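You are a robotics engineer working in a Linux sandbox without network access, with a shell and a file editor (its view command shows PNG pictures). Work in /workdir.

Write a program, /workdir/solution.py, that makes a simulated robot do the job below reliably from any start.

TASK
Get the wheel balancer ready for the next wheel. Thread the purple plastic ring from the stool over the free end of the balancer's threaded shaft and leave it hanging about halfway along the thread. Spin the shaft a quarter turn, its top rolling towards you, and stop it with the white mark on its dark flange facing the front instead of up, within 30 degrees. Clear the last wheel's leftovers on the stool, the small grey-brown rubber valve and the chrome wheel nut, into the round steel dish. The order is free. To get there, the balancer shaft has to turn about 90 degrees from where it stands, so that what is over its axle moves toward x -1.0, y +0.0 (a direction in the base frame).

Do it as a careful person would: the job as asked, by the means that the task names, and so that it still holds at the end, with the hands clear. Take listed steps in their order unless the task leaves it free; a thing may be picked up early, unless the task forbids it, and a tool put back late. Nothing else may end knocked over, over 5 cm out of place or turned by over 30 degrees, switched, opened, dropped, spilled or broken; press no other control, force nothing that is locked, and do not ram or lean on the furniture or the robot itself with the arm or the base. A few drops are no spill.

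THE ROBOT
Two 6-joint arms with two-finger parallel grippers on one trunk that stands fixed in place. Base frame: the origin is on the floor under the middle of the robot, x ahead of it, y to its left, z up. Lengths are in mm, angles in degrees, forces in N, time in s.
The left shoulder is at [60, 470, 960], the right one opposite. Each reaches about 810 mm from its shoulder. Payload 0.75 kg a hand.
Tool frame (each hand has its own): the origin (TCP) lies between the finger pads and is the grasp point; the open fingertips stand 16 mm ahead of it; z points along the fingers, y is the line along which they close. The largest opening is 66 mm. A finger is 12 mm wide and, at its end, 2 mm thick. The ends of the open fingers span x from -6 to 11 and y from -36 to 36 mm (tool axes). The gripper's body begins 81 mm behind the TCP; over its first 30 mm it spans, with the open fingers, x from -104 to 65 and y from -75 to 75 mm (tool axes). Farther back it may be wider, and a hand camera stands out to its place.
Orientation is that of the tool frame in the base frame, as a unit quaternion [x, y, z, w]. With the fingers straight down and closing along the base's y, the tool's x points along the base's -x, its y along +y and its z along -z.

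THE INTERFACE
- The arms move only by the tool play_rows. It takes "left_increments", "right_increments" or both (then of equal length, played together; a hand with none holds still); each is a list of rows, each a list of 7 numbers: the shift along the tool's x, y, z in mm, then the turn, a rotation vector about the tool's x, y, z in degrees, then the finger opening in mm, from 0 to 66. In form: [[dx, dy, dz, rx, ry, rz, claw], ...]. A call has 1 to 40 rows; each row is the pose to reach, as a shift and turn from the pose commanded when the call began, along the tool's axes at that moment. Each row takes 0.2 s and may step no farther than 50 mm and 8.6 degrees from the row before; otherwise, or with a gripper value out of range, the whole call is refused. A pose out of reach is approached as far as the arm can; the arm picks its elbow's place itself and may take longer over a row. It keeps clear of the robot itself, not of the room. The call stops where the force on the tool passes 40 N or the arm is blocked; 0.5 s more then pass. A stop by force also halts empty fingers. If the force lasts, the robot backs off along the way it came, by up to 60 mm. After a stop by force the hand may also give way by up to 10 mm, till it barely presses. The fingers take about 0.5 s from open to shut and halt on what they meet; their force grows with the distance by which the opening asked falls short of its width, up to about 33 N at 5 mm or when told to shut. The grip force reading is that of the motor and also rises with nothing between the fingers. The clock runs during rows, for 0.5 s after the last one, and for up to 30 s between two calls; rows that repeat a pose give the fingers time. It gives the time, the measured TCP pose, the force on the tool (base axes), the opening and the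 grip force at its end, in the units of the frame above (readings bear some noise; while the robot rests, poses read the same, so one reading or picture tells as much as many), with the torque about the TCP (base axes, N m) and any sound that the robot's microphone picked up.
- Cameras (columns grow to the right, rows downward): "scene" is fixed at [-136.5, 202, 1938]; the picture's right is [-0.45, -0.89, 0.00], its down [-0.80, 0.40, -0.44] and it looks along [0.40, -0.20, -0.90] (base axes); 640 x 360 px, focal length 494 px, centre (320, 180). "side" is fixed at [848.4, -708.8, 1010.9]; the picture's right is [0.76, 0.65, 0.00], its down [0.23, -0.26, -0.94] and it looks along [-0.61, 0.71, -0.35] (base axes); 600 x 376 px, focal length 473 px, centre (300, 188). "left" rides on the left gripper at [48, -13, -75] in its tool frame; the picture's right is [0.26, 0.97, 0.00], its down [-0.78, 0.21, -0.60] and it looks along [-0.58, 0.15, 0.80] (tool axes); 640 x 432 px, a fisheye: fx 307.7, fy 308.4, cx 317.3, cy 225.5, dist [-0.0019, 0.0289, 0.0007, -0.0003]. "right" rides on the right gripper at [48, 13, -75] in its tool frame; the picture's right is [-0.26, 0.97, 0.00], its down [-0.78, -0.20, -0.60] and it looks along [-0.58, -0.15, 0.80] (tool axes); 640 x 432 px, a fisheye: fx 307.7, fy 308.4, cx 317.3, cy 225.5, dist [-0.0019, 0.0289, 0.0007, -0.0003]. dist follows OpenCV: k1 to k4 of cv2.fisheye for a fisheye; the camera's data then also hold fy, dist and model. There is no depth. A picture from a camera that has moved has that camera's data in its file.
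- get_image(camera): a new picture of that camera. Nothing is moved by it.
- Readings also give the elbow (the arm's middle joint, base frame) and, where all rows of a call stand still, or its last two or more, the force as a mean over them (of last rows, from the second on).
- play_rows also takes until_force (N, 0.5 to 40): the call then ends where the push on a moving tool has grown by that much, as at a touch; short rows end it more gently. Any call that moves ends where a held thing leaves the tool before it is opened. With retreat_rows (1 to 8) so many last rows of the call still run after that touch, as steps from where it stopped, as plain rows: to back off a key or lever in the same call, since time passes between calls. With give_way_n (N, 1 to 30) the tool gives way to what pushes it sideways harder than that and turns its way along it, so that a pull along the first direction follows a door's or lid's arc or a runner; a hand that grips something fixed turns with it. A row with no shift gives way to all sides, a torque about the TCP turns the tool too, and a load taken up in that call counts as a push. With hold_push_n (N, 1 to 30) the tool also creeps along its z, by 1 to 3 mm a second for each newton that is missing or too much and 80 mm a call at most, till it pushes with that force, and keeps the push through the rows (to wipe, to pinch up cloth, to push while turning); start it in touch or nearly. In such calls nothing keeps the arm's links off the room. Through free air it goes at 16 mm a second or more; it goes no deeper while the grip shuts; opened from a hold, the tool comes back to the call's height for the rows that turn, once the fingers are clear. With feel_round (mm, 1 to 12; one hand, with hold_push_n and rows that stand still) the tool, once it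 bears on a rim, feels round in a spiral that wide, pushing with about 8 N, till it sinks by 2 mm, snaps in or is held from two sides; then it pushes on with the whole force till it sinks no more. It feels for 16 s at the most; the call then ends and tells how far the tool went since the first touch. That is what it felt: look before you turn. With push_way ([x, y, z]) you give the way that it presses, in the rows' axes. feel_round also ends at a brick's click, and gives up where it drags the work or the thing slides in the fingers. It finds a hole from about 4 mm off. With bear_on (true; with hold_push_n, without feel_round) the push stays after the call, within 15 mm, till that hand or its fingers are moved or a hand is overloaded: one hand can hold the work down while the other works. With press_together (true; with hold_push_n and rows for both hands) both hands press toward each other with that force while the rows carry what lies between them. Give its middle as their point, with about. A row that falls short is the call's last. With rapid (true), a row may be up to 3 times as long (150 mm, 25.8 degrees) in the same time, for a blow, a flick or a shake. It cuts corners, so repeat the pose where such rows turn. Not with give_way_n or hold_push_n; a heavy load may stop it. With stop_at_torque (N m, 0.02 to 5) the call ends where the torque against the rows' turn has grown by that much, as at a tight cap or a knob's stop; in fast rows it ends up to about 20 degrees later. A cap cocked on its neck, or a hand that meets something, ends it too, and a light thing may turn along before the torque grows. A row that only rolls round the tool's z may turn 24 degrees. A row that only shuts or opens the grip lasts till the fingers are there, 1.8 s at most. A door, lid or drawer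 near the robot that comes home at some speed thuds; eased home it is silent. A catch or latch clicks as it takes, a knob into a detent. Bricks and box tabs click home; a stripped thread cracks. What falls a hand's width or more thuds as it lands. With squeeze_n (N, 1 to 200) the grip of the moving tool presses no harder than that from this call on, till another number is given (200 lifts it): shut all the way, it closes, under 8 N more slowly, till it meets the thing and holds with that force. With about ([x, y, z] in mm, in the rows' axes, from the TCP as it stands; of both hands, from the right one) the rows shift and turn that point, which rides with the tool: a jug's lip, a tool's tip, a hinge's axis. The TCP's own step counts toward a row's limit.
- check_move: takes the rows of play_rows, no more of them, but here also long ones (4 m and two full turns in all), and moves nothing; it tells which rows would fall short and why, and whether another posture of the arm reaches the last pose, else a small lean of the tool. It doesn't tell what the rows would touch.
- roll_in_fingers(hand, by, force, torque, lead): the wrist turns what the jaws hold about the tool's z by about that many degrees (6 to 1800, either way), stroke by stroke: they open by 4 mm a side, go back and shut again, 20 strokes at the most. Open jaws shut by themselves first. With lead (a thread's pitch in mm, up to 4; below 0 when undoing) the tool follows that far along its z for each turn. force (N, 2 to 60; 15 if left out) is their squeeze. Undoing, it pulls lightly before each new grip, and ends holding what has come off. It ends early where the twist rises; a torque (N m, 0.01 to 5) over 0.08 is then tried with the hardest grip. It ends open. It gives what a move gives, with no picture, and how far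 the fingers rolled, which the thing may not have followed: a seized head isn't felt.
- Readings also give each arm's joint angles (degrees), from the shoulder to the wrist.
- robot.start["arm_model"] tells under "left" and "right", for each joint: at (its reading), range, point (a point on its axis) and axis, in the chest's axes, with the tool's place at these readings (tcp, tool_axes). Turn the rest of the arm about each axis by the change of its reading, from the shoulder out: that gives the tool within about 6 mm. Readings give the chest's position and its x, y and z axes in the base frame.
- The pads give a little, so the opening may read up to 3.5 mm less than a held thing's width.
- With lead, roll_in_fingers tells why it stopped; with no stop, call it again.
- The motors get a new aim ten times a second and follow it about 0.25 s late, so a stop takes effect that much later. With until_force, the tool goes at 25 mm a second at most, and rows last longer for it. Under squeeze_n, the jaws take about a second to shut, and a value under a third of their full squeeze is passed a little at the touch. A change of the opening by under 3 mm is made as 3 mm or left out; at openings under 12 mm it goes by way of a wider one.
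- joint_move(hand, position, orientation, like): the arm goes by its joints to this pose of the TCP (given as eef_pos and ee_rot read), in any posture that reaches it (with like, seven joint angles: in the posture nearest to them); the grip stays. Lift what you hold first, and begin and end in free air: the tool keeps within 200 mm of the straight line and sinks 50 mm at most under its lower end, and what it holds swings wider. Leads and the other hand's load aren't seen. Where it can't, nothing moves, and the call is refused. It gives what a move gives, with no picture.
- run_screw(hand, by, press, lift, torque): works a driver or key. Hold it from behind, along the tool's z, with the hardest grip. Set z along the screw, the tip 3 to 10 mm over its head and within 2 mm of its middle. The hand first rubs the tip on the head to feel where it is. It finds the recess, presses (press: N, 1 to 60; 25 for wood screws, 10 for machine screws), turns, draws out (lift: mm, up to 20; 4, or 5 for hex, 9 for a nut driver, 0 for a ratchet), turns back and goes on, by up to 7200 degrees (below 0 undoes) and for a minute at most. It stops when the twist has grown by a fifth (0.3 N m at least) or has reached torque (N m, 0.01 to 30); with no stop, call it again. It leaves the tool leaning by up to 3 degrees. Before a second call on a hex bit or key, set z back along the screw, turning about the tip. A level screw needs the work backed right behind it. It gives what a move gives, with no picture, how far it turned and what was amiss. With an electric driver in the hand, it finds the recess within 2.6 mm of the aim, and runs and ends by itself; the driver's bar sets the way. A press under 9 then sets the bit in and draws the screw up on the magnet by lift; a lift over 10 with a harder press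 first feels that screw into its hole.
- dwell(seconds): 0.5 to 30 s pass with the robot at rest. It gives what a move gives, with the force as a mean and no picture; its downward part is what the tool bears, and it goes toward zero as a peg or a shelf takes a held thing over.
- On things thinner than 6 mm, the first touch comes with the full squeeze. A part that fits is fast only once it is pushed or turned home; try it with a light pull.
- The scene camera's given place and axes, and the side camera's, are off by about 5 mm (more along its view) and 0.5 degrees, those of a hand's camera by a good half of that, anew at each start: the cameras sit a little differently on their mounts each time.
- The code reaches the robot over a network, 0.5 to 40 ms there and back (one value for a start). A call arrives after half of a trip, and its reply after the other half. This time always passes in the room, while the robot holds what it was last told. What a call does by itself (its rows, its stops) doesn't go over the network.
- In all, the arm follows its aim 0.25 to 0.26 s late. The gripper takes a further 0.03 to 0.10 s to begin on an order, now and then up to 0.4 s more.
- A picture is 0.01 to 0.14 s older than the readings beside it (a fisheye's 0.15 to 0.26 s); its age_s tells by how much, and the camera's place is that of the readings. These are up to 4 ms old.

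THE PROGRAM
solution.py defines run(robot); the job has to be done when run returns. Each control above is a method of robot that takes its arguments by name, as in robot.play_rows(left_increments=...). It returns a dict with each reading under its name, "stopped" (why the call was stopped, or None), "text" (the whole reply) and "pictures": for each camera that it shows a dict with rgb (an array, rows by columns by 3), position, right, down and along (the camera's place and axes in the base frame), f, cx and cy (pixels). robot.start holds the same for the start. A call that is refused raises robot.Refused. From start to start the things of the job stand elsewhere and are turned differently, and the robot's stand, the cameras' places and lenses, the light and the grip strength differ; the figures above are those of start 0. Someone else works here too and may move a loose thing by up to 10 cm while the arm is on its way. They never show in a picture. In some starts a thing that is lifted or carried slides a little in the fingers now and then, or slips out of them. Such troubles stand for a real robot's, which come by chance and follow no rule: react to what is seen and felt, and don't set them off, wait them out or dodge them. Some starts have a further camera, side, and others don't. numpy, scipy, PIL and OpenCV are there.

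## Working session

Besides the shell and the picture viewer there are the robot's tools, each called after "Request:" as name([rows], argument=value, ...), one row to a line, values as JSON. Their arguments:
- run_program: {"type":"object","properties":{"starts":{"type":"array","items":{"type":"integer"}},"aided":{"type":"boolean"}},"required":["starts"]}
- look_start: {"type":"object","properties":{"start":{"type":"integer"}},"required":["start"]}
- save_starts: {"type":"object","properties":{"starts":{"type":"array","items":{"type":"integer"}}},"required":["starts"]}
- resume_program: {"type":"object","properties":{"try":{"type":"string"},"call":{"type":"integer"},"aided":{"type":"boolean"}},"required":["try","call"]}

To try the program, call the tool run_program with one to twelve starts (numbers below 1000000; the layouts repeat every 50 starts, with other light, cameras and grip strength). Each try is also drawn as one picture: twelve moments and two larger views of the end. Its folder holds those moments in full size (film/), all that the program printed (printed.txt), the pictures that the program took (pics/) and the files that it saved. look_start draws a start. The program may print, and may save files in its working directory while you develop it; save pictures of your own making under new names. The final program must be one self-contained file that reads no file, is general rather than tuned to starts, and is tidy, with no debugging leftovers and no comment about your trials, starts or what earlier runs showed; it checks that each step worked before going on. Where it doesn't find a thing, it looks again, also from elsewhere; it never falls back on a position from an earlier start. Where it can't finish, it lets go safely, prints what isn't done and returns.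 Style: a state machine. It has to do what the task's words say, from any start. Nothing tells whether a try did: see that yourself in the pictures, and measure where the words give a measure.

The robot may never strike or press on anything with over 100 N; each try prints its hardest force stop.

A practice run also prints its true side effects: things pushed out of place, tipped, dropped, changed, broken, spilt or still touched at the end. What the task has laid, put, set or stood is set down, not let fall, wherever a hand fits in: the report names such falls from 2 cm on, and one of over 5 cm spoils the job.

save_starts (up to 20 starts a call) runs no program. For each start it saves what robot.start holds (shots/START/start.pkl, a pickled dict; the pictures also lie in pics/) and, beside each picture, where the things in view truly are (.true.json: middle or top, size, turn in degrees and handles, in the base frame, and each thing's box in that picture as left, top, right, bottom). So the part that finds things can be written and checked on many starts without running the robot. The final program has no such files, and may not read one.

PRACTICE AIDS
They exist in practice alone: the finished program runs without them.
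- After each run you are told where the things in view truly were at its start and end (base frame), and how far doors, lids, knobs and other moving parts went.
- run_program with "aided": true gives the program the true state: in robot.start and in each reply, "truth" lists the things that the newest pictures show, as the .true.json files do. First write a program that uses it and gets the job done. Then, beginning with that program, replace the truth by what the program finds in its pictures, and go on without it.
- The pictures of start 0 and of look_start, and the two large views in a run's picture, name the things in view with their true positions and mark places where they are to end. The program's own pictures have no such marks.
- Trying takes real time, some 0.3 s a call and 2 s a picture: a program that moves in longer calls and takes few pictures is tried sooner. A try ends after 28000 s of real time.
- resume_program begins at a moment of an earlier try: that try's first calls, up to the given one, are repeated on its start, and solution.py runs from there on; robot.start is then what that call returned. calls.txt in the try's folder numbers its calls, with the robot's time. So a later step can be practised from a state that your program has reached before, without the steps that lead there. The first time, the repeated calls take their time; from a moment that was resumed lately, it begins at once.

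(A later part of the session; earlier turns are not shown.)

```bash
cd /workdir && ls && ls runs dev src && wc -l src/*.py && cat src/a_*.py src/b_*.py
```

```text
build.sh
dev
m.png
m_left.png
m_right.png
m_side.png
pics
runs
shots
solution.py
src
start0
summ.py
dev:
base.py
c1.py
ds.py
e1.py
e2.py
e3.py
ed.py
geo.py
kin.py
lib0.py
lib1.py
mont.py
rec.py
ring0.py
t_crop.py
t_dish.py
t_end.py
t_finger.py
t_finger2.py
t_lead.py
t_line.py
t_mark.py
t_mount.py
t_mount2.py
t_plan.py
t_poses.py
t_poses2.py
t_poses3.py
t_ring.py
t_ringstat.py
t_shaft.py
t_stool.py
t_stool2.py
t_things.py
t_things2.py
t_unwrap.py
x1.py
x2.py
x_drop.py

runs:
004_start0
005_start1
006_start0
007_start0
008_start0
008_start1
009_start10
009_start11
009_start12
009_start13
009_start2
009_start3
009_start4
009_start5
009_start6
009_start7
009_start8
009_start9
010_start0
010_start1
010_start2
011_start0
011_start10
011_start2
011_start3
011_start4
011_start5
011_start6
011_start7
011_start8
011_start9
012_start2
012_start4
013_start2
013_start4
013_start5
013_start6
014_start0
014_start1
014_start10
014_start11
014_start3
014_start7
014_start8
014_start9
015_start12
015_start13
015_start14
015_start15
015_start16
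015_start17

src:
a_geometry.py
b_arm.py
c_stool.py
d_ring.py
e_shaft.py
f_plan.py
g_job.py
  197 src/a_geometry.py
  234 src/b_arm.py
  220 src/c_stool.py
   89 src/d_ring.py
  131 src/e_shaft.py
  199 src/f_plan.py
  458 src/g_job.py
 1528 total
import enum
import itertools
from dataclasses import dataclass, field

import cv2
import numpy as np
from scipy import ndimage
from scipy.optimize import least_squares
from scipy.spatial.transform import Rotation

# Lengths are in mm and angles in degrees.
AHEAD, LEFT, UP = np.eye(3)

# The things of the job.
STOOL_RADIUS, STOOL_HEIGHT = 164.0, 635.0
DISH_RADIUS, DISH_BORE, DISH_HEIGHT, DISH_FLOOR = 60.0, 47.0, 50.0, 14.0
NUT_RADIUS, NUT_HEIGHT = 11.0, 30.0
VALVE_RADIUS, VALVE_LENGTH = 9.0, 44.0
RING_BORE, RING_WALL, RING_LIP, RING_HEIGHT, RING_LIP_HEIGHT = 29.25, 34.25, 37.0, 9.0, 2.0
SHAFT_RADIUS, SHAFT_END_RADIUS, SHAFT_HEIGHT = 18.0, 17.0, 700.0
THREAD_LENGTH, THREAD_PITCH = 250.0, 8.1
FLANGE_RADIUS, FLANGE_WIDTH = 90.0, 20.0

# The robot.
FINGERTIP, WRIST_LENGTH, ARM_LENGTH = 16.0, 200.0, 600.0
CAMERA_PLACE = np.array([48.0, 13.0, -75.0])
WIDE_OPEN, FULL_SQUEEZE = 66.0, 200.0
PLATFORM_FRONT, PLATFORM_UNDERSIDE, PLATFORM_TOP = 180.0, 780.0, 838.0


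# ---------------------------------------------------------------- geometry

def norm(vector):
    return float(np.linalg.norm(vector))


def unit(vectors):
    vectors = np.asarray(vectors, float)
    return vectors / np.linalg.norm(vectors, axis=-1, keepdims=True)


def across(vector, axis):
    """The part of a vector that is square to a unit axis."""
    return vector - np.multiply.outer(vector @ axis, axis)


def turn(rotation_vector):
    return cv2.Rodrigues(np.radians(np.asarray(rotation_vector, float)))[0]


def turn_of(matrix):
    return Rotation.from_matrix(matrix).as_rotvec(degrees=True)


def frame(z, y):
    """Axes with the given z and a y as near to the given one as can be."""
    z = unit(z)
    y = unit(across(np.asarray(y, float), z))
    return np.column_stack([np.cross(y, z), y, z])


def heading(degrees):
    angle = np.radians(degrees)
    return np.stack([np.cos(angle), np.sin(angle), np.zeros_like(angle)], axis=-1)


def at_height(point, z):
    return np.array([point[0], point[1], z])


def robust_fit(residuals, spread, scales, start=None):
    """Least squares that shrugs off outliers, each unknown having a zero-mean prior."""
    spread = np.asarray(spread, float)
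    x = np.zeros(len(spread)) if start is None else start
    for scale in scales:
        def weighted(x):
            r = residuals(x) / scale
            return np.concatenate([np.sign(r) * np.sqrt(np.log1p(r * r)), x / spread])

        def slopes(x):
            base = weighted(x)
            return np.column_stack([(weighted(x + step) - base) / 0.05 for step in 0.05 * np.eye(len(x))])

        x = least_squares(weighted, x, slopes, max_nfev=15, ftol=1e-4).x
    return x


# ---------------------------------------------------------------- hand cameras

def sample(image, pixels, outside=0.0):
    """Interpolated image values at an array of (column, row) positions."""
    shape = pixels.shape[:-1]
    grid = np.asarray(pixels, np.float32).reshape(-1, shape[-1], 2)
    values = cv2.remap(image, grid, None, cv2.INTER_LINEAR, borderValue=(outside,) * 4)
    return values.reshape(shape + image.shape[2:])


def blur(image, sigma):
    return cv2.GaussianBlur(image, (0, 0), sigma)


def finger_points(opening, side):
    """Points round one finger, in the tool frame."""
    sections = np.array([(16, -4, 9, 2), (-10, -10, 14, 14), (-44, -11, 24, 20), (-50, -12, 29, 24),
                         (-80, -14, 29, 24)], float)
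    z = np.array([16, 10, 4, -3, -10, -20, -31, -44, -50, -62, -80.0])
    back, front, thick = (np.interp(-z, -sections[:, 0], sections[:, k]) for k in (1, 2, 3))
    return np.stack([np.column_stack([x, side * (opening / 2 + y), z])
                     for x in (back, front) for y in (0 * z, thick)], axis=1)


class View:
    """A fisheye picture, with the camera's pose and that of the hand that carries it."""

    def __init__(self, picture, tool, tool_axes, opening):
        self.rgb = np.asarray(picture["rgb"], np.float32)
        self.focal = np.array([picture["f"], picture["fy"]])
        self.centre = np.array([picture["cx"], picture["cy"]])
        self.distortion = np.r_[np.asarray(picture["dist"], float)[::-1], 1.0]
        self.position = np.array(picture["position"], float)
        self.axes = frame(picture["along"], picture["down"])
        self.tool, self.tool_axes, self.opening = tool, tool_axes, opening

    def project(self, points):
        local = (points - self.position) @ self.axes
        radius = np.hypot(local[..., 0], local[..., 1]) + 1e-9
        angle = np.arctan2(radius, local[..., 2])
        stretch = angle * np.polyval(self.distortion, angle * angle) / radius
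        return self.centre + self.focal * local[..., :2] * stretch[..., None]

    def rays(self, pixels):
        offset = (pixels - self.centre) / self.focal
        radius = np.linalg.norm(offset, axis=-1, keepdims=True) + 1e-12
        angle = radius
        for _ in range(8):
            angle = radius / np.polyval(self.distortion, angle * angle)
        return np.concatenate([np.sin(angle) * offset / radius, np.cos(angle)], axis=-1) @ self.axes.T

    def on_plane(self, pixels, z):
        rays = self.rays(pixels)
        return self.position + rays * (z - self.position[2]) / rays[..., 2:]

    def from_tool(self, points):
        return self.tool + points @ self.tool_axes.T

    def to_tool(self, points):
        return (points - self.tool) @ self.tool_axes

    def clear(self, margin=6):
        """1 where the picture shows the room, 0 on the fingers and beyond the lens's rim."""
        mask = np.zeros(self.rgb.shape[:2], np.uint8)
        cv2.circle(mask, tuple(int(v) for v in self.centre), int(1.08 * self.focal[0]), 1, -1)
        for side in (-1, 1):
            pixels = self.project(self.from_tool(finger_points(self.opening, side)))
            for upper, lower in zip(pixels, pixels[1:]):
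                cv2.fillConvexPoly(mask, cv2.convexHull(np.vstack([upper, lower]).astype(np.int32)), 0)
        return cv2.erode(mask, np.ones((2 * margin + 1,) * 2, np.uint8)).astype(np.float32)


class Mount:
    """Where a hand camera really sits, learnt from the outline of the fingertips in its pictures."""

    TIP = np.array([(-1, 0, 17), (1, 1.5, 17), (7, 0, 17), (9, 1.5, 17),
                    (-10.5, 2.6, -9.5), (-6.5, 14, -9.5), (13.6, 2.6, -9.5), (13.8, 14, -9.5)])

    def __init__(self):
        self.shifts = np.mgrid[-6.3:6.4:0.7, -6.3:6.4:0.7, -8:8.1:1].reshape(3, -1).T
        self.evidence = -0.0005 * np.sum(self.shifts ** 2, axis=1)

    @property
    def shift(self):
        return self.shifts[np.argmax(self.evidence)]

    @property
    def known(self):
        return self.evidence.max() > 1.5

    def learn(self, view):
        light = np.log(blur(view.rgb.max(axis=-1), 1.0) + 20)
        fits = []
        for side in (-1, 1):
            corners = view.from_tool((self.TIP + [0, view.opening / 2, 0]) * [1, side, 1])
            pixels = view.project(corners)
            hull = cv2.convexHull(pixels.astype(np.float32), returnPoints=False)[:, 0]
            points, normals = [], []
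            for a, b in zip(hull, np.roll(hull, -1)):
                edge = pixels[b] - pixels[a]
                for share in np.arange(2, norm(edge) - 2, 4) / norm(edge) if min(a, b) < 4 else []:
                    points.append(corners[a] + share * (corners[b] - corners[a]))
                    normals.append(unit([edge[1], -edge[0]]))
            pixels = view.project(np.array(points) - (self.shifts @ view.tool_axes.T)[:, None])
            steps = sample(light, pixels + 1.5 * np.array(normals)) - sample(light, pixels - 1.5 * np.array(normals))
            fits.append(np.mean(steps / (np.abs(steps) + 0.3), axis=1))
        if min(fit.max() for fit in fits) > 0.35:
            self.evidence += np.mean(fits, axis=0)


# ---------------------------------------------------------------- arms

class Setback(Exception):
    """A step did not work out."""


class OutOfReach(Setback):
    """A move was not begun."""


class Link:
    """The robot together with its latest readings."""

    def __init__(self, robot):
        self.robot, self.readings = robot, robot.start

    def call(self, control, **arguments):
        try:
            self.readings = getattr(self.robot, control)(**arguments)
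        except self.robot.Refused as refusal:
            raise OutOfReach(f"{control} was refused: {refusal}") from refusal
        return self.readings


class Arm:
    """One arm. Its aim leads the wanted path by what the joints' friction holds back."""

    ROWS_PER_CALL = 20

    def __init__(self, link, side):
        self.link, self.side = link, side
        start = link.robot.start
        model = start["arm_model"][side]
        chest, chest_axes = np.array(start["chest position"]), np.array(start["chest axes"])
        self.used = np.flatnonzero(np.any(model["axis"], axis=1))
        self.model_joints = np.array(model["at"])[self.used]
        self.model_axes = unit(np.array(model["axis"])[self.used] @ chest_axes)
        self.model_points = chest + np.array(model["point"])[self.used] @ chest_axes
        self.model_tool = chest + np.array(model["tcp"]) @ chest_axes
        _, tool_y, tool_z = np.array(model["tool_axes"]) @ chest_axes
        self.model_tool_axes = frame(tool_z, tool_y)
        self.lower, self.upper = np.array(model["range"])[self.used].T
        self.shoulder = self.model_points[1]
        self.lead = {+1: np.array([0.2, 0.1, 0.5, 0.0, 0.25, 0.0]),
                     -1: np.array([-0.2, -1.5, -0.4, 0.0, -0.35, 0.0])}
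        self.aim = self.position, self.axes
        self.claw = WIDE_OPEN
        self.load = None  # Points round what the hand holds, in its tool frame.
        self.mount = Mount()

    def reading(self, name):
        return np.array(self.link.readings[f"{self.side}_{name}"], float)

    @property
    def position(self):
        return self.reading("eef_pos")

    @property
    def axes(self):
        return Rotation.from_quat(self.reading("ee_rot")).as_matrix()

    @property
    def opening(self):
        return float(self.reading("width"))

    @property
    def joints(self):
        return self.inverse(self.position, self.axes, self.reading("joint angles")[self.used])[0]

    def forward(self, joints):
        """The tool's pose, and its change per degree of each joint."""
        rotation, shift, axes, points = np.eye(3), np.zeros(3), [], []
        for axis, point, angle in zip(self.model_axes, self.model_points, joints - self.model_joints):
            axes.append(rotation @ axis)
            points.append(rotation @ point + shift)
            rotation = rotation @ turn(axis * angle)
            shift = points[-1] - rotation @ point
        position = rotation @ self.model_tool + shift
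        jacobian = np.hstack([np.radians(np.cross(axes, position - np.array(points))), axes]).T
        return position, rotation @ self.model_tool_axes, jacobian

    def inverse(self, position, axes, joints):
        """The joint angles for a pose, found from the given ones, and how far they miss it."""
        weights = np.array([1, 1, 1, 3, 3, 3.0])
        for _ in range(25):
            p, a, jacobian = self.forward(joints)
            error = weights * np.r_[position - p, turn_of(axes @ a.T)]
            if norm(error) < 0.1:
                break
            jacobian = weights[:, None] * jacobian
            step = np.linalg.solve(jacobian.T @ jacobian + 0.05 * np.eye(6), jacobian.T @ error)
            joints = np.clip(joints + step * min(1.0, 25 / np.abs(step).max()), self.lower, self.upper)
        return joints, norm(error)

    def outward(self, point):
        """The level direction from the shoulder to a point."""
        return unit(across(point - self.shoulder, UP))

    def postures(self, position, axes):
        """The joint angles that reach a pose with range to spare; first those with the wrist bent forward."""
        wrist = position - WRIST_LENGTH * axes[:, 2]
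        if norm(wrist - self.shoulder) > ARM_LENGTH:
            return []
        bearing = np.cross(self.outward(self.model_tool), self.outward(wrist)) @ self.model_axes[0]
        for bend in (50, -40):
            joints = np.array([self.model_joints[0] + np.degrees(np.arcsin(bearing)), 40, 90, 0, bend, 0.0])
            _, reached, jacobian = self.forward(joints)
            roll = np.degrees(np.arctan2(axes[:, 1] @ -reached[:, 0], axes[:, 1] @ reached[:, 1]))
            joints[5] = np.clip(roll * np.sign(jacobian[3:, 5] @ reached[:, 2]), -170, 170)
            joints, miss = self.inverse(position, axes, joints)
            if miss < 1:
                twin = (joints * [1, 1, 1, 1, -1, 1] + [180, 180, 180, 0, 180, 0]) % 360 - 180
                lower, upper = self.lower + [5, 4, 42, 50, 5, 15], self.upper - [5, 4, 15, 50, 5, 15]
                return sorted((j for j in (joints, twin) if np.all((j > lower) & (j < upper))), key=lambda j: -j[4])
        return []

    def reaches(self, positions, axes):
        """Whether the hand can work at all these places, its wrist well bent."""
        return all(any(joints[4] > 10 for joints in self.postures(p, axes)) for p in positions)

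    def posture(self, position, axes):
        for joints in self.postures(position, axes):
            return joints
        raise OutOfReach(f"the {self.side} arm cannot reach {position.round()}")

    def follow(self, poses, hold=2, learn=True):
        """Lead the tool through poses that lie close together."""
        joints = turning_point = self.joints
        lead = self.inverse(*self.aim, joints)[0] - joints
        way, aims = np.zeros(6), []
        for position, axes in poses:
            joints, miss = self.inverse(position, axes, joints)
            if miss > 8:
                raise OutOfReach(f"the {self.side} arm cannot reach {position.round()}")
            moving = np.abs(joints - turning_point) > 0.12
            way = np.where(moving, np.sign(joints - turning_point), way)
            turning_point = np.where(moving, joints, turning_point)
            lead = np.select([way > 0, way < 0], [self.lead[+1], self.lead[-1]], lead)
            aims.append(self.forward(np.clip(joints + lead, self.lower, self.upper))[:2])
        self.play(aims + aims[-1:] * hold)
        if learn:
            reached = self.joints
            shortfall = np.clip(joints - reached, -1.0, 1.0) * [1, 1, 1, 0, 1, 0]
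            for sign in (+1, -1):
                self.lead[sign] += np.where(way == sign, 0.6 * shortfall, 0)
                self.lead[sign] = sign * np.clip(sign * self.lead[sign], -1.0, 3.0)

    def play(self, aims, **options):
        """Send aims as rows, splitting any step that is longer than a row may be."""
        steps, (position, axes) = [], self.aim
        for p, a in aims:
            twist = turn_of(axes.T @ a)
            parts = int(max(norm(p - position) / 45, norm(twist) / 8)) + 1
            steps += [(position + (p - position) * k / parts, axes @ turn(twist * k / parts))
                      for k in range(1, parts + 1)]
            position, axes = p, a
        for start in range(0, len(steps), self.ROWS_PER_CALL):
            batch, (position, axes) = steps[start:start + self.ROWS_PER_CALL], self.aim
            rows = [[*((p - position) @ axes).tolist(), *turn_of(axes.T @ a).tolist(), self.claw] for p, a in batch]
            reply = self.link.call("play_rows", **{f"{self.side}_increments": rows}, **options)
            self.arrive(reply, batch[-1])

    def arrive(self, reply, aim):
        reason = reply["stopped"]
        self.aim = (self.position, self.axes) if reason else aim
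        if reason and "left the tool" in reason:
            self.load = None
        if reason:
            raise Setback(reason)

    def move(self, position, axes=None, pace=20.0, **options):
        """Go straight to a pose, at most `pace` mm a row."""
        start, start_axes = self.position, self.axes
        twist = np.zeros(3) if axes is None else turn_of(start_axes.T @ axes)
        shares = self.eased(max(norm(position - start) / pace, norm(twist) / 5))
        self.follow([(start + s * (position - start), start_axes @ turn(s * twist)) for s in shares], **options)

    def route(self, position, axes):
        """Poses along a straight line, the hand turning the way that its joints allow."""
        start, end = self.joints, self.posture(position, axes)
        shares = self.eased(max(norm(position - self.position) / 15, np.abs(end - start).max() / 6))
        return [(self.position + s * (position - self.position), self.forward(start + s * (end - start))[1])
                for s in shares]

    def swing(self, position, axes):
        """Go to a pose by the joints, through free air."""
        like = np.zeros(7)
        like[self.used] = self.posture(position, axes)
        reply = self.link.call("joint_move", hand=self.side, position=position.tolist(),
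                               orientation=Rotation.from_matrix(axes).as_quat().tolist(), like=like.tolist())
        self.arrive(reply, (position, axes))

    def settle(self, position, axes, tolerance=1.5, **options):
        """Go to a pose and take out what the readings show to be left."""
        for _ in range(4):
            self.move(position, axes, **options)
            if norm(position - self.position) < tolerance:
                return

    @staticmethod
    def eased(rows):
        """Shares of a move for each row, with a gentle start and end."""
        steps = np.ones(int(rows) + 1)
        if rows > 1.5:
            steps = np.r_[0.4, steps, 0.4]
        return np.cumsum(steps) / steps.sum()

    def grip(self, opening, squeeze=FULL_SQUEEZE):
        self.claw = float(opening)
        self.play([self.aim] * (4 if squeeze == FULL_SQUEEZE else 9), squeeze_n=squeeze)

    def look(self):
        picture = self.link.robot.get_image(camera=self.side)["pictures"][self.side]
        view = View(picture, self.position, self.axes, self.opening)
        if self.claw > 20 and not self.mount.known:
            self.mount.learn(view)
        view.position += view.tool_axes @ self.mount.shift
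        return view

    def views(self, poses):
        """A picture from each of the poses that the arm can swing to."""
        for pose in poses:
            try:
                self.swing(*pose)
            except OutOfReach:
                continue
            self.link.call("dwell", seconds=0.5)
            yield self.look()

    def viewpoint(self, eye, target, y, slant):
        """The pose that has the camera at `eye` see `target` `slant` degrees off the fingers' line."""
        mirror = 1 if self.side == "right" else -1
        axes = frame(target - eye, y) @ frame([-np.tan(np.radians(slant)), -0.13 * mirror, 1], LEFT).T
        return eye - axes @ (CAMERA_PLACE * [1, mirror, 1]), axes
```

```bash
cd /workdir && cat src/c_*.py src/d_*.py
```

```text
# ---------------------------------------------------------------- seeing the stool

def disc(radius, half=None):
    """A soft-edged round stencil, its radius in pixels."""
    half = int(radius) + 1 if half is None else half
    distance = np.hypot(*np.mgrid[-half:half + 1, -half:half + 1])
    return np.clip(radius - distance + 0.5, 0, 1).astype(np.float32)


def correlate(image, stencil):
    return cv2.filter2D(np.asarray(image, np.float32), -1, stencil, borderType=cv2.BORDER_CONSTANT)


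def peak(scores):
    return np.unravel_index(np.argmax(scores), scores.shape)


class Plan:
    """A view redrawn true to scale on a plane, which is level unless its second axis is given."""

    def __init__(self, view, centre, half, step, second_axis=LEFT):
        offsets = np.arange(-half, half + step / 2, step)
        self.points = centre + offsets[:, None, None] * AHEAD + offsets[None, :, None] * second_axis
        self.pixels, self.step = view.project(self.points), step
        self.rgb = sample(view.rgb, self.pixels)
        self.seen = sample(view.clear(), self.pixels) > 0.99

    def distance(self, point):
        return np.linalg.norm((self.points - point)[..., :2], axis=-1)


def spot_stool(view):
    """Roughly where the warm-coloured round seat is, or None."""
    plan = Plan(view, np.array([430.0, -260.0, STOOL_HEIGHT]), 440, 5)
    red, _, blue = np.moveaxis(plan.rgb, -1, 0)
    warmth = (red - blue) / (red + blue + 20)
    warmth -= np.clip(np.median(warmth[plan.seen]), -0.04, 0.04)
    warm = np.clip((warmth - 0.06) / 0.06, -1, 1) * plan.seen
    seat, around = disc(STOOL_RADIUS / 5, 44), disc(43, 44)
    scores = (correlate(warm + 0.5 * plan.seen, seat) - correlate(warm + plan.seen, around - seat)) / seat.sum()
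    scores[plan.distance(plan.points.mean((0, 1))) > 280] = 0
    return plan.points[peak(scores)] if scores.max() > 0.15 else None


def first_edges(view, pixels, normals, reach):
    """Going outward along each normal, the first sharp edge after a smooth stretch."""
    offsets = np.arange(-reach - 6, reach + 1.0)
    lines = pixels[:, None] + offsets[:, None] * normals[:, None]
    colours = sample(np.log(blur(view.rgb, 1.0) + 20), lines)
    steps = np.linalg.norm(np.gradient(colours, axis=1), axis=-1)
    roughness = np.maximum.accumulate(steps, axis=1)[:, :-5]
    scores = (np.minimum(steps[:, 5:], 0.12) + 0.1 * steps[:, 5:]) / (roughness + 0.03)
    best = 5 + np.clip(np.argmax(scores, axis=1), 0, scores.shape[1] - 4)
    rows = np.arange(len(pixels))[:, None]
    window = best[:, None] + np.arange(-3, 4)
    weights = steps[rows, window] ** 3 + 1e-12
    found = (offsets[window] * weights).sum(axis=1) / weights.sum(axis=1)
    clear = sample(view.clear(4), lines)[rows, window].min(axis=1) > 0.99
    return pixels + found[:, None] * normals, clear & (scores.max(axis=1) > 0.5)


def trace_disc(view, centre, radius, reaches, second_axis=LEFT):
    """An evenly coloured disc's centre and radius, from its rim; and the share of the rim that fits."""
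    angles = np.radians(np.arange(0, 360, 1.5))[:, None]
    circle = np.cos(angles) * AHEAD + np.sin(angles) * second_axis

    def middle(x):
        return centre + x[0] * AHEAD + x[1] * second_axis

    def rim(x):
        return view.project(middle(x) + (radius + x[2]) * circle)

    x, support = np.zeros(3), 0.0
    for reach in reaches:
        pixels = rim(x)
        tangents = unit(np.roll(pixels, -1, axis=0) - np.roll(pixels, 1, axis=0))
        normals = np.column_stack([-tangents[:, 1], tangents[:, 0]])
        normals *= np.sign(np.sum(normals * (pixels - pixels.mean(axis=0))))
        edges, usable = first_edges(view, pixels, normals, reach)

        def misses(x):
            return np.sum((rim(x) - edges) * normals, axis=1)[usable]

        x = robust_fit(misses, [30, 30, 1], (reach / 5, reach / 10), x)
        support = np.sum(np.abs(misses(x)) < reach / 4) / len(circle)
    return middle(x), radius + x[2], support


def find_stool(view):
    """The seat's centre, or None."""
    rough = spot_stool(view)
    if rough is None:
        return None
    centre, radius, support = trace_disc(view, rough, STOOL_RADIUS, (45, 20, 8))
    return centre if support > 0.15 and abs(radius - STOOL_RADIUS) < 12 else rough


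@dataclass
class Sighting:
    centre: np.ndarray  # On what the thing rests on.
    score: float
    axis: np.ndarray = None  # The long side of a thing that lies.


def brightness(plan):
    return np.log(plan.rgb[..., 1] + plan.rgb[..., 2] + 30)


def mean_over(plan, feature, region):
    """The mean of a feature over a region round each point, counting hidden parts as unknown."""
    stencil = np.asarray(region, np.float32) / np.sum(region)
    share = correlate(plan.seen, stencil)
    return np.where(share > 0.4, correlate(feature * plan.seen, stencil) / np.maximum(share, 0.4), np.nan)


def offsets(plan, half, degrees=0.0):
    """Distances along and across a heading, for the points of a stencil."""
    count = int(half / plan.step)
    x, y = np.mgrid[-count:count + 1, -count:count + 1] * plan.step
    along = heading(degrees)
    return x * along[0] + y * along[1], y * along[0] - x * along[1]


def sectors(plan, inner, outer, count):
    x, y = offsets(plan, outer + 1)
    band = np.clip(np.minimum(np.hypot(x, y) - inner, outer - np.hypot(x, y)) / plan.step + 0.5, 0, 1)
    index = ((np.arctan2(y, x) / (2 * np.pi) + 0.5) * count).astype(int) % count
    return [band * (index == k) for k in range(count)]


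def best_of(plan, scores, allowed, axis=None):
    scores = np.where(allowed(plan.points) & np.isfinite(scores), scores, -9)
    return Sighting(plan.points[peak(scores)], float(scores.max()), axis)


def find_dish(view, stool):
    """The foot of the dish: a sharp circular edge with grey inside it and the seat's colour outside; or None."""
    plan = Plan(view, stool + DISH_HEIGHT * UP, 220, 1.2)
    red, _, blue = np.moveaxis(plan.rgb, -1, 0)
    warmth = (red - blue) / (red + blue + 20)
    over_seat = np.linalg.norm(view.on_plane(plan.pixels, stool[2]) - stool, axis=-1) < STOOL_RADIUS - 8
    if np.sum(plan.seen & over_seat) < 1500:
        return None
    warm = np.clip((warmth - np.percentile(warmth[plan.seen & over_seat], 85)) / 0.08 + 1.3, -1, 1)
    down, right = np.gradient(blur(np.log(plan.rgb + 20), 0.8), axis=(0, 1))
    edges = np.sum((down + 1j * right) ** 2, axis=-1)
    edges *= plan.seen / (np.abs(edges) + 0.003)
    x, y = offsets(plan, 80)
    distance, twice = np.hypot(x, y), np.exp(2j * np.arctan2(y, x))

    def total(feature, band, weights=1.0):
        return correlate(feature, (band * weights / band.sum()).astype(np.float32))

    colour = total(warm * plan.seen * over_seat, np.abs(distance - 70) < 5)
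    colour -= total(warm * plan.seen * over_seat, distance < 53)
    bands = [np.clip(1.8 - np.abs(distance - radius) / plan.step, 0, 1) for radius in np.arange(55, 64, 1.2)]
    circles = np.max([total(edges.real, band, twice.real) + total(edges.imag, band, twice.imag) for band in bands], 0)
    scores = (circles + 0.25 * colour) / np.sqrt(np.maximum(total(plan.seen, bands[4]), 0.4))
    dish = best_of(plan, scores, lambda p: np.linalg.norm((p - stool)[..., :2], axis=-1) < STOOL_RADIUS - 25)
    return dish.centre - DISH_HEIGHT * UP if dish.score > 0.55 else None


def find_standing_nut(view, centre, half, allowed):
    """A bright annulus round a dark bore."""
    plan = Plan(view, centre + NUT_HEIGHT * UP, half + 12, 0.5 + half / 400)
    light = brightness(plan)
    bore = mean_over(plan, light, disc(4.5 / plan.step))
    arcs = np.array([mean_over(plan, light, arc) for arc in sectors(plan, 6, 7.8, 8)])
    arcs = np.sort(np.where(np.isfinite(arcs), arcs, bore + 0.1), axis=0)
    nut = best_of(plan, arcs[:4].mean(axis=0) - bore, allowed)
    return Sighting(nut.centre - NUT_HEIGHT * UP, nut.score)


def find_lying_nut(view, centre, half, allowed):
    """A nut-sized oblong that stands out from the smooth seat all round."""
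    plan = Plan(view, centre + NUT_RADIUS * UP, half + 30, 1.0)
    seat = cv2.medianBlur(plan.rgb.astype(np.uint8), 51).astype(np.float32)
    unlike = np.log((blur(plan.rgb, 0.8) + 20) / (seat + 20))
    shade = unlike.mean(axis=-1)
    unlike = np.maximum(shade, -0.6 * shade) + 2 * np.linalg.norm(unlike - shade[..., None], axis=-1)
    unlike = np.clip((unlike - 0.12) / 0.18, 0, 1)
    plan.seen &= sample(cv2.dilate(purple_region(view)[0].astype(np.float32), np.ones((5, 5))), plan.pixels) == 0
    sightings = []
    for degrees in np.arange(0.0, 180, 7.5):
        along, side = np.abs(offsets(plan, 28, degrees))
        beyond = np.maximum(along - NUT_HEIGHT / 2, side - NUT_RADIUS + 1)
        scores = mean_over(plan, unlike, beyond < -0.5) - mean_over(plan, unlike, (beyond > 0.5) & (beyond < 6))
        sightings.append(best_of(plan, scores, allowed, heading(degrees)))
    nut = max(sightings, key=lambda sighting: sighting.score)
    return Sighting(nut.centre - NUT_RADIUS * UP, nut.score, nut.axis)


def find_valve(view, centre, half, allowed):
    """A green tip on a body that is paler than its flanks."""
    def greenness(plan):
        red, green, blue = np.moveaxis(plan.rgb, -1, 0)
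        green = (green - 0.55 * red - 0.45 * blue) / (red + green + blue + 30) * 10
        return np.maximum(green - np.median(green[plan.seen].tolist() or [0]), 0)

    plan = Plan(view, centre + VALVE_RADIUS * UP, half + 30, 1.2)
    green = greenness(plan)
    around = np.fmax.reduce([mean_over(plan, green, arc) for arc in sectors(plan, 11, 16, 4)])
    tip = best_of(plan, mean_over(plan, green, disc(3.5 / plan.step)) - around, allowed)
    plan = Plan(view, tip.centre, 44, 0.7)
    green, light, sightings = greenness(plan), brightness(plan), []
    for degrees in np.arange(0.0, 360, 6):
        along, side = offsets(plan, 38, degrees)
        side = np.abs(side)
        body, width = (along > 8) & (along < 35), 4.3 + 0.15 * (along - 7)
        stem = mean_over(plan, green, (np.abs(along) < 6.5) & (side < 3.2))
        flanks = [body & (side > width + 0.5) & (side < width + 3.5) & half_plane
                  for half_plane in (offsets(plan, 38, degrees)[1] > 0, offsets(plan, 38, degrees)[1] < 0)]
        contrast = mean_over(plan, light, body & (side < width - 1))
        contrast = contrast - np.fmax(*[mean_over(plan, light, flank) for flank in flanks])
        sighting = best_of(plan, stem + 1.5 * contrast, lambda p: plan.distance(tip.centre) < 6, heading(degrees))
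        sightings.append(sighting)
    valve = max(sightings, key=lambda sighting: sighting.score)
    return Sighting(valve.centre + 15.5 * valve.axis - VALVE_RADIUS * UP, tip.score, valve.axis)


# ---------------------------------------------------------------- seeing the ring

@dataclass
class Ring:
    centre: np.ndarray
    normal: np.ndarray  # Points away from the face that has the lip.
    quality: float


def purple_region(view):
    """Where the picture is purple, and the border of that region to a part of a pixel."""
    red, green, blue = np.moveaxis(blur(view.rgb, 0.9), -1, 0)
    level = np.minimum(1.6 * (red - green), blue - green) / (red + green + blue + 20) - 0.1
    labels, count = ndimage.label(level > 0)
    sizes = np.bincount(labels[level > 0.04], minlength=count + 1)
    region = np.isin(labels, np.flatnonzero(sizes >= max(25, 0.05 * sizes.max())))
    rows, columns = np.nonzero(region & ~ndimage.binary_erosion(region, border_value=1))
    slope = np.stack(np.gradient(level)[::-1], axis=-1)[rows, columns]
    shift = slope * (level[rows, columns] / (np.sum(slope * slope, axis=1) + 1e-9))[:, None]
    return region, np.column_stack([columns, rows]) - np.clip(shift, -1, 1)


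def thinned(items, count):
    return items[np.linspace(0, len(items) - 1, min(count, len(items))).astype(int)]


def ring_gaps(rays, centre, normal):
    """By how much rays from the origin miss the ring; below zero where they hit it."""
    def to_box(radius, height, outer, top):
        a = np.maximum(RING_BORE - radius, radius - outer)
        b = np.maximum(-height, height - top)
        return np.hypot(np.maximum(a, 0), np.maximum(b, 0)) + np.minimum(np.maximum(a, b), 0)

    def gaps(depths):
        offsets = rays[:, None] * depths[..., None] - centre
        height = offsets @ normal
        radius = np.sqrt(np.abs(np.einsum("ijk,ijk->ij", offsets, offsets) - height * height))
        height += RING_HEIGHT / 2
        return np.minimum(to_box(radius, height, RING_WALL, RING_HEIGHT),
                          to_box(radius, height, RING_LIP, RING_LIP_HEIGHT))

    depths = (rays @ centre)[:, None] + np.arange(-38, 39, 2.0)
    nearest = np.take_along_axis(depths, gaps(depths).argmin(axis=1)[:, None], axis=1)
    return gaps(nearest + np.linspace(-2, 2, 21)).min(axis=1)


def find_ring(view, normal, slant, expected=None):
    """The ring's pose, given its normal to within about `slant` degrees; or None."""
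    region, border = purple_region(view)
    clear = view.clear(5)
    border = thinned(border[sample(clear, border[None])[0] > 0.99], 260) if len(border) else border
    if len(border) < 40:
        return None
    body = thinned(np.argwhere(region)[:, ::-1].astype(float), 150)
    to_region = ndimage.distance_transform_edt(~region).astype(np.float32) * clear
    rays, focal = view.rays(border), view.focal[0]
    basis = frame(normal, np.eye(3)[np.argmin(np.abs(normal))])
    circle = (RING_BORE + RING_WALL) / 2 * heading(np.arange(0, 360, 3.0))

    def fitted(seed):
        def pose(x):
            return seed + x[:3], basis @ turn([x[3], x[4], 0])

        def rough_misses(x):
            centre, axes = pose(x)
            pixels = view.project(centre + circle @ axes.T)
            to_circle = np.linalg.norm(body[:, None] - pixels, axis=-1).min(axis=1)
            thickness = 3.0 * focal / norm(centre - view.position)
            return np.r_[np.maximum(to_circle - thickness, 0), sample(to_region, pixels[None, ::2])[0]]

        def fine_misses(x):
            centre, axes = pose(x)
            offset = centre - view.position
            return ring_gaps(rays, offset, axes[:, 2]) * focal / norm(offset) - x[5]

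        x = robust_fit(rough_misses, [100, 100, 100, slant / 3, slant / 3], (20, 5))
        x = robust_fit(fine_misses, [100, 100, 100, slant / 3, slant / 3, 0.4], (2.5, 0.8), np.r_[x, 0])
        centre, axes = pose(x)
        pixels = view.project(centre + circle @ axes.T)[None]
        covered = np.mean((sample(to_region, pixels) < 2)[sample(clear, pixels) > 0.5].tolist() or [0])
        return Ring(centre, axes[:, 2], np.mean(np.abs(fine_misses(x)) < 1.2) * np.sqrt(covered))

    likeness = rays @ rays.T
    ends = rays[list(peak(-likeness))]
    seeds = [view.position + unit(ends.sum(axis=0)) * 2 * RING_LIP / norm(ends[0] - ends[1])]
    ring = max(map(fitted, seeds + ([] if expected is None else [expected])), key=lambda r: r.quality)
    return ring if ring.quality > 0.45 else None
```

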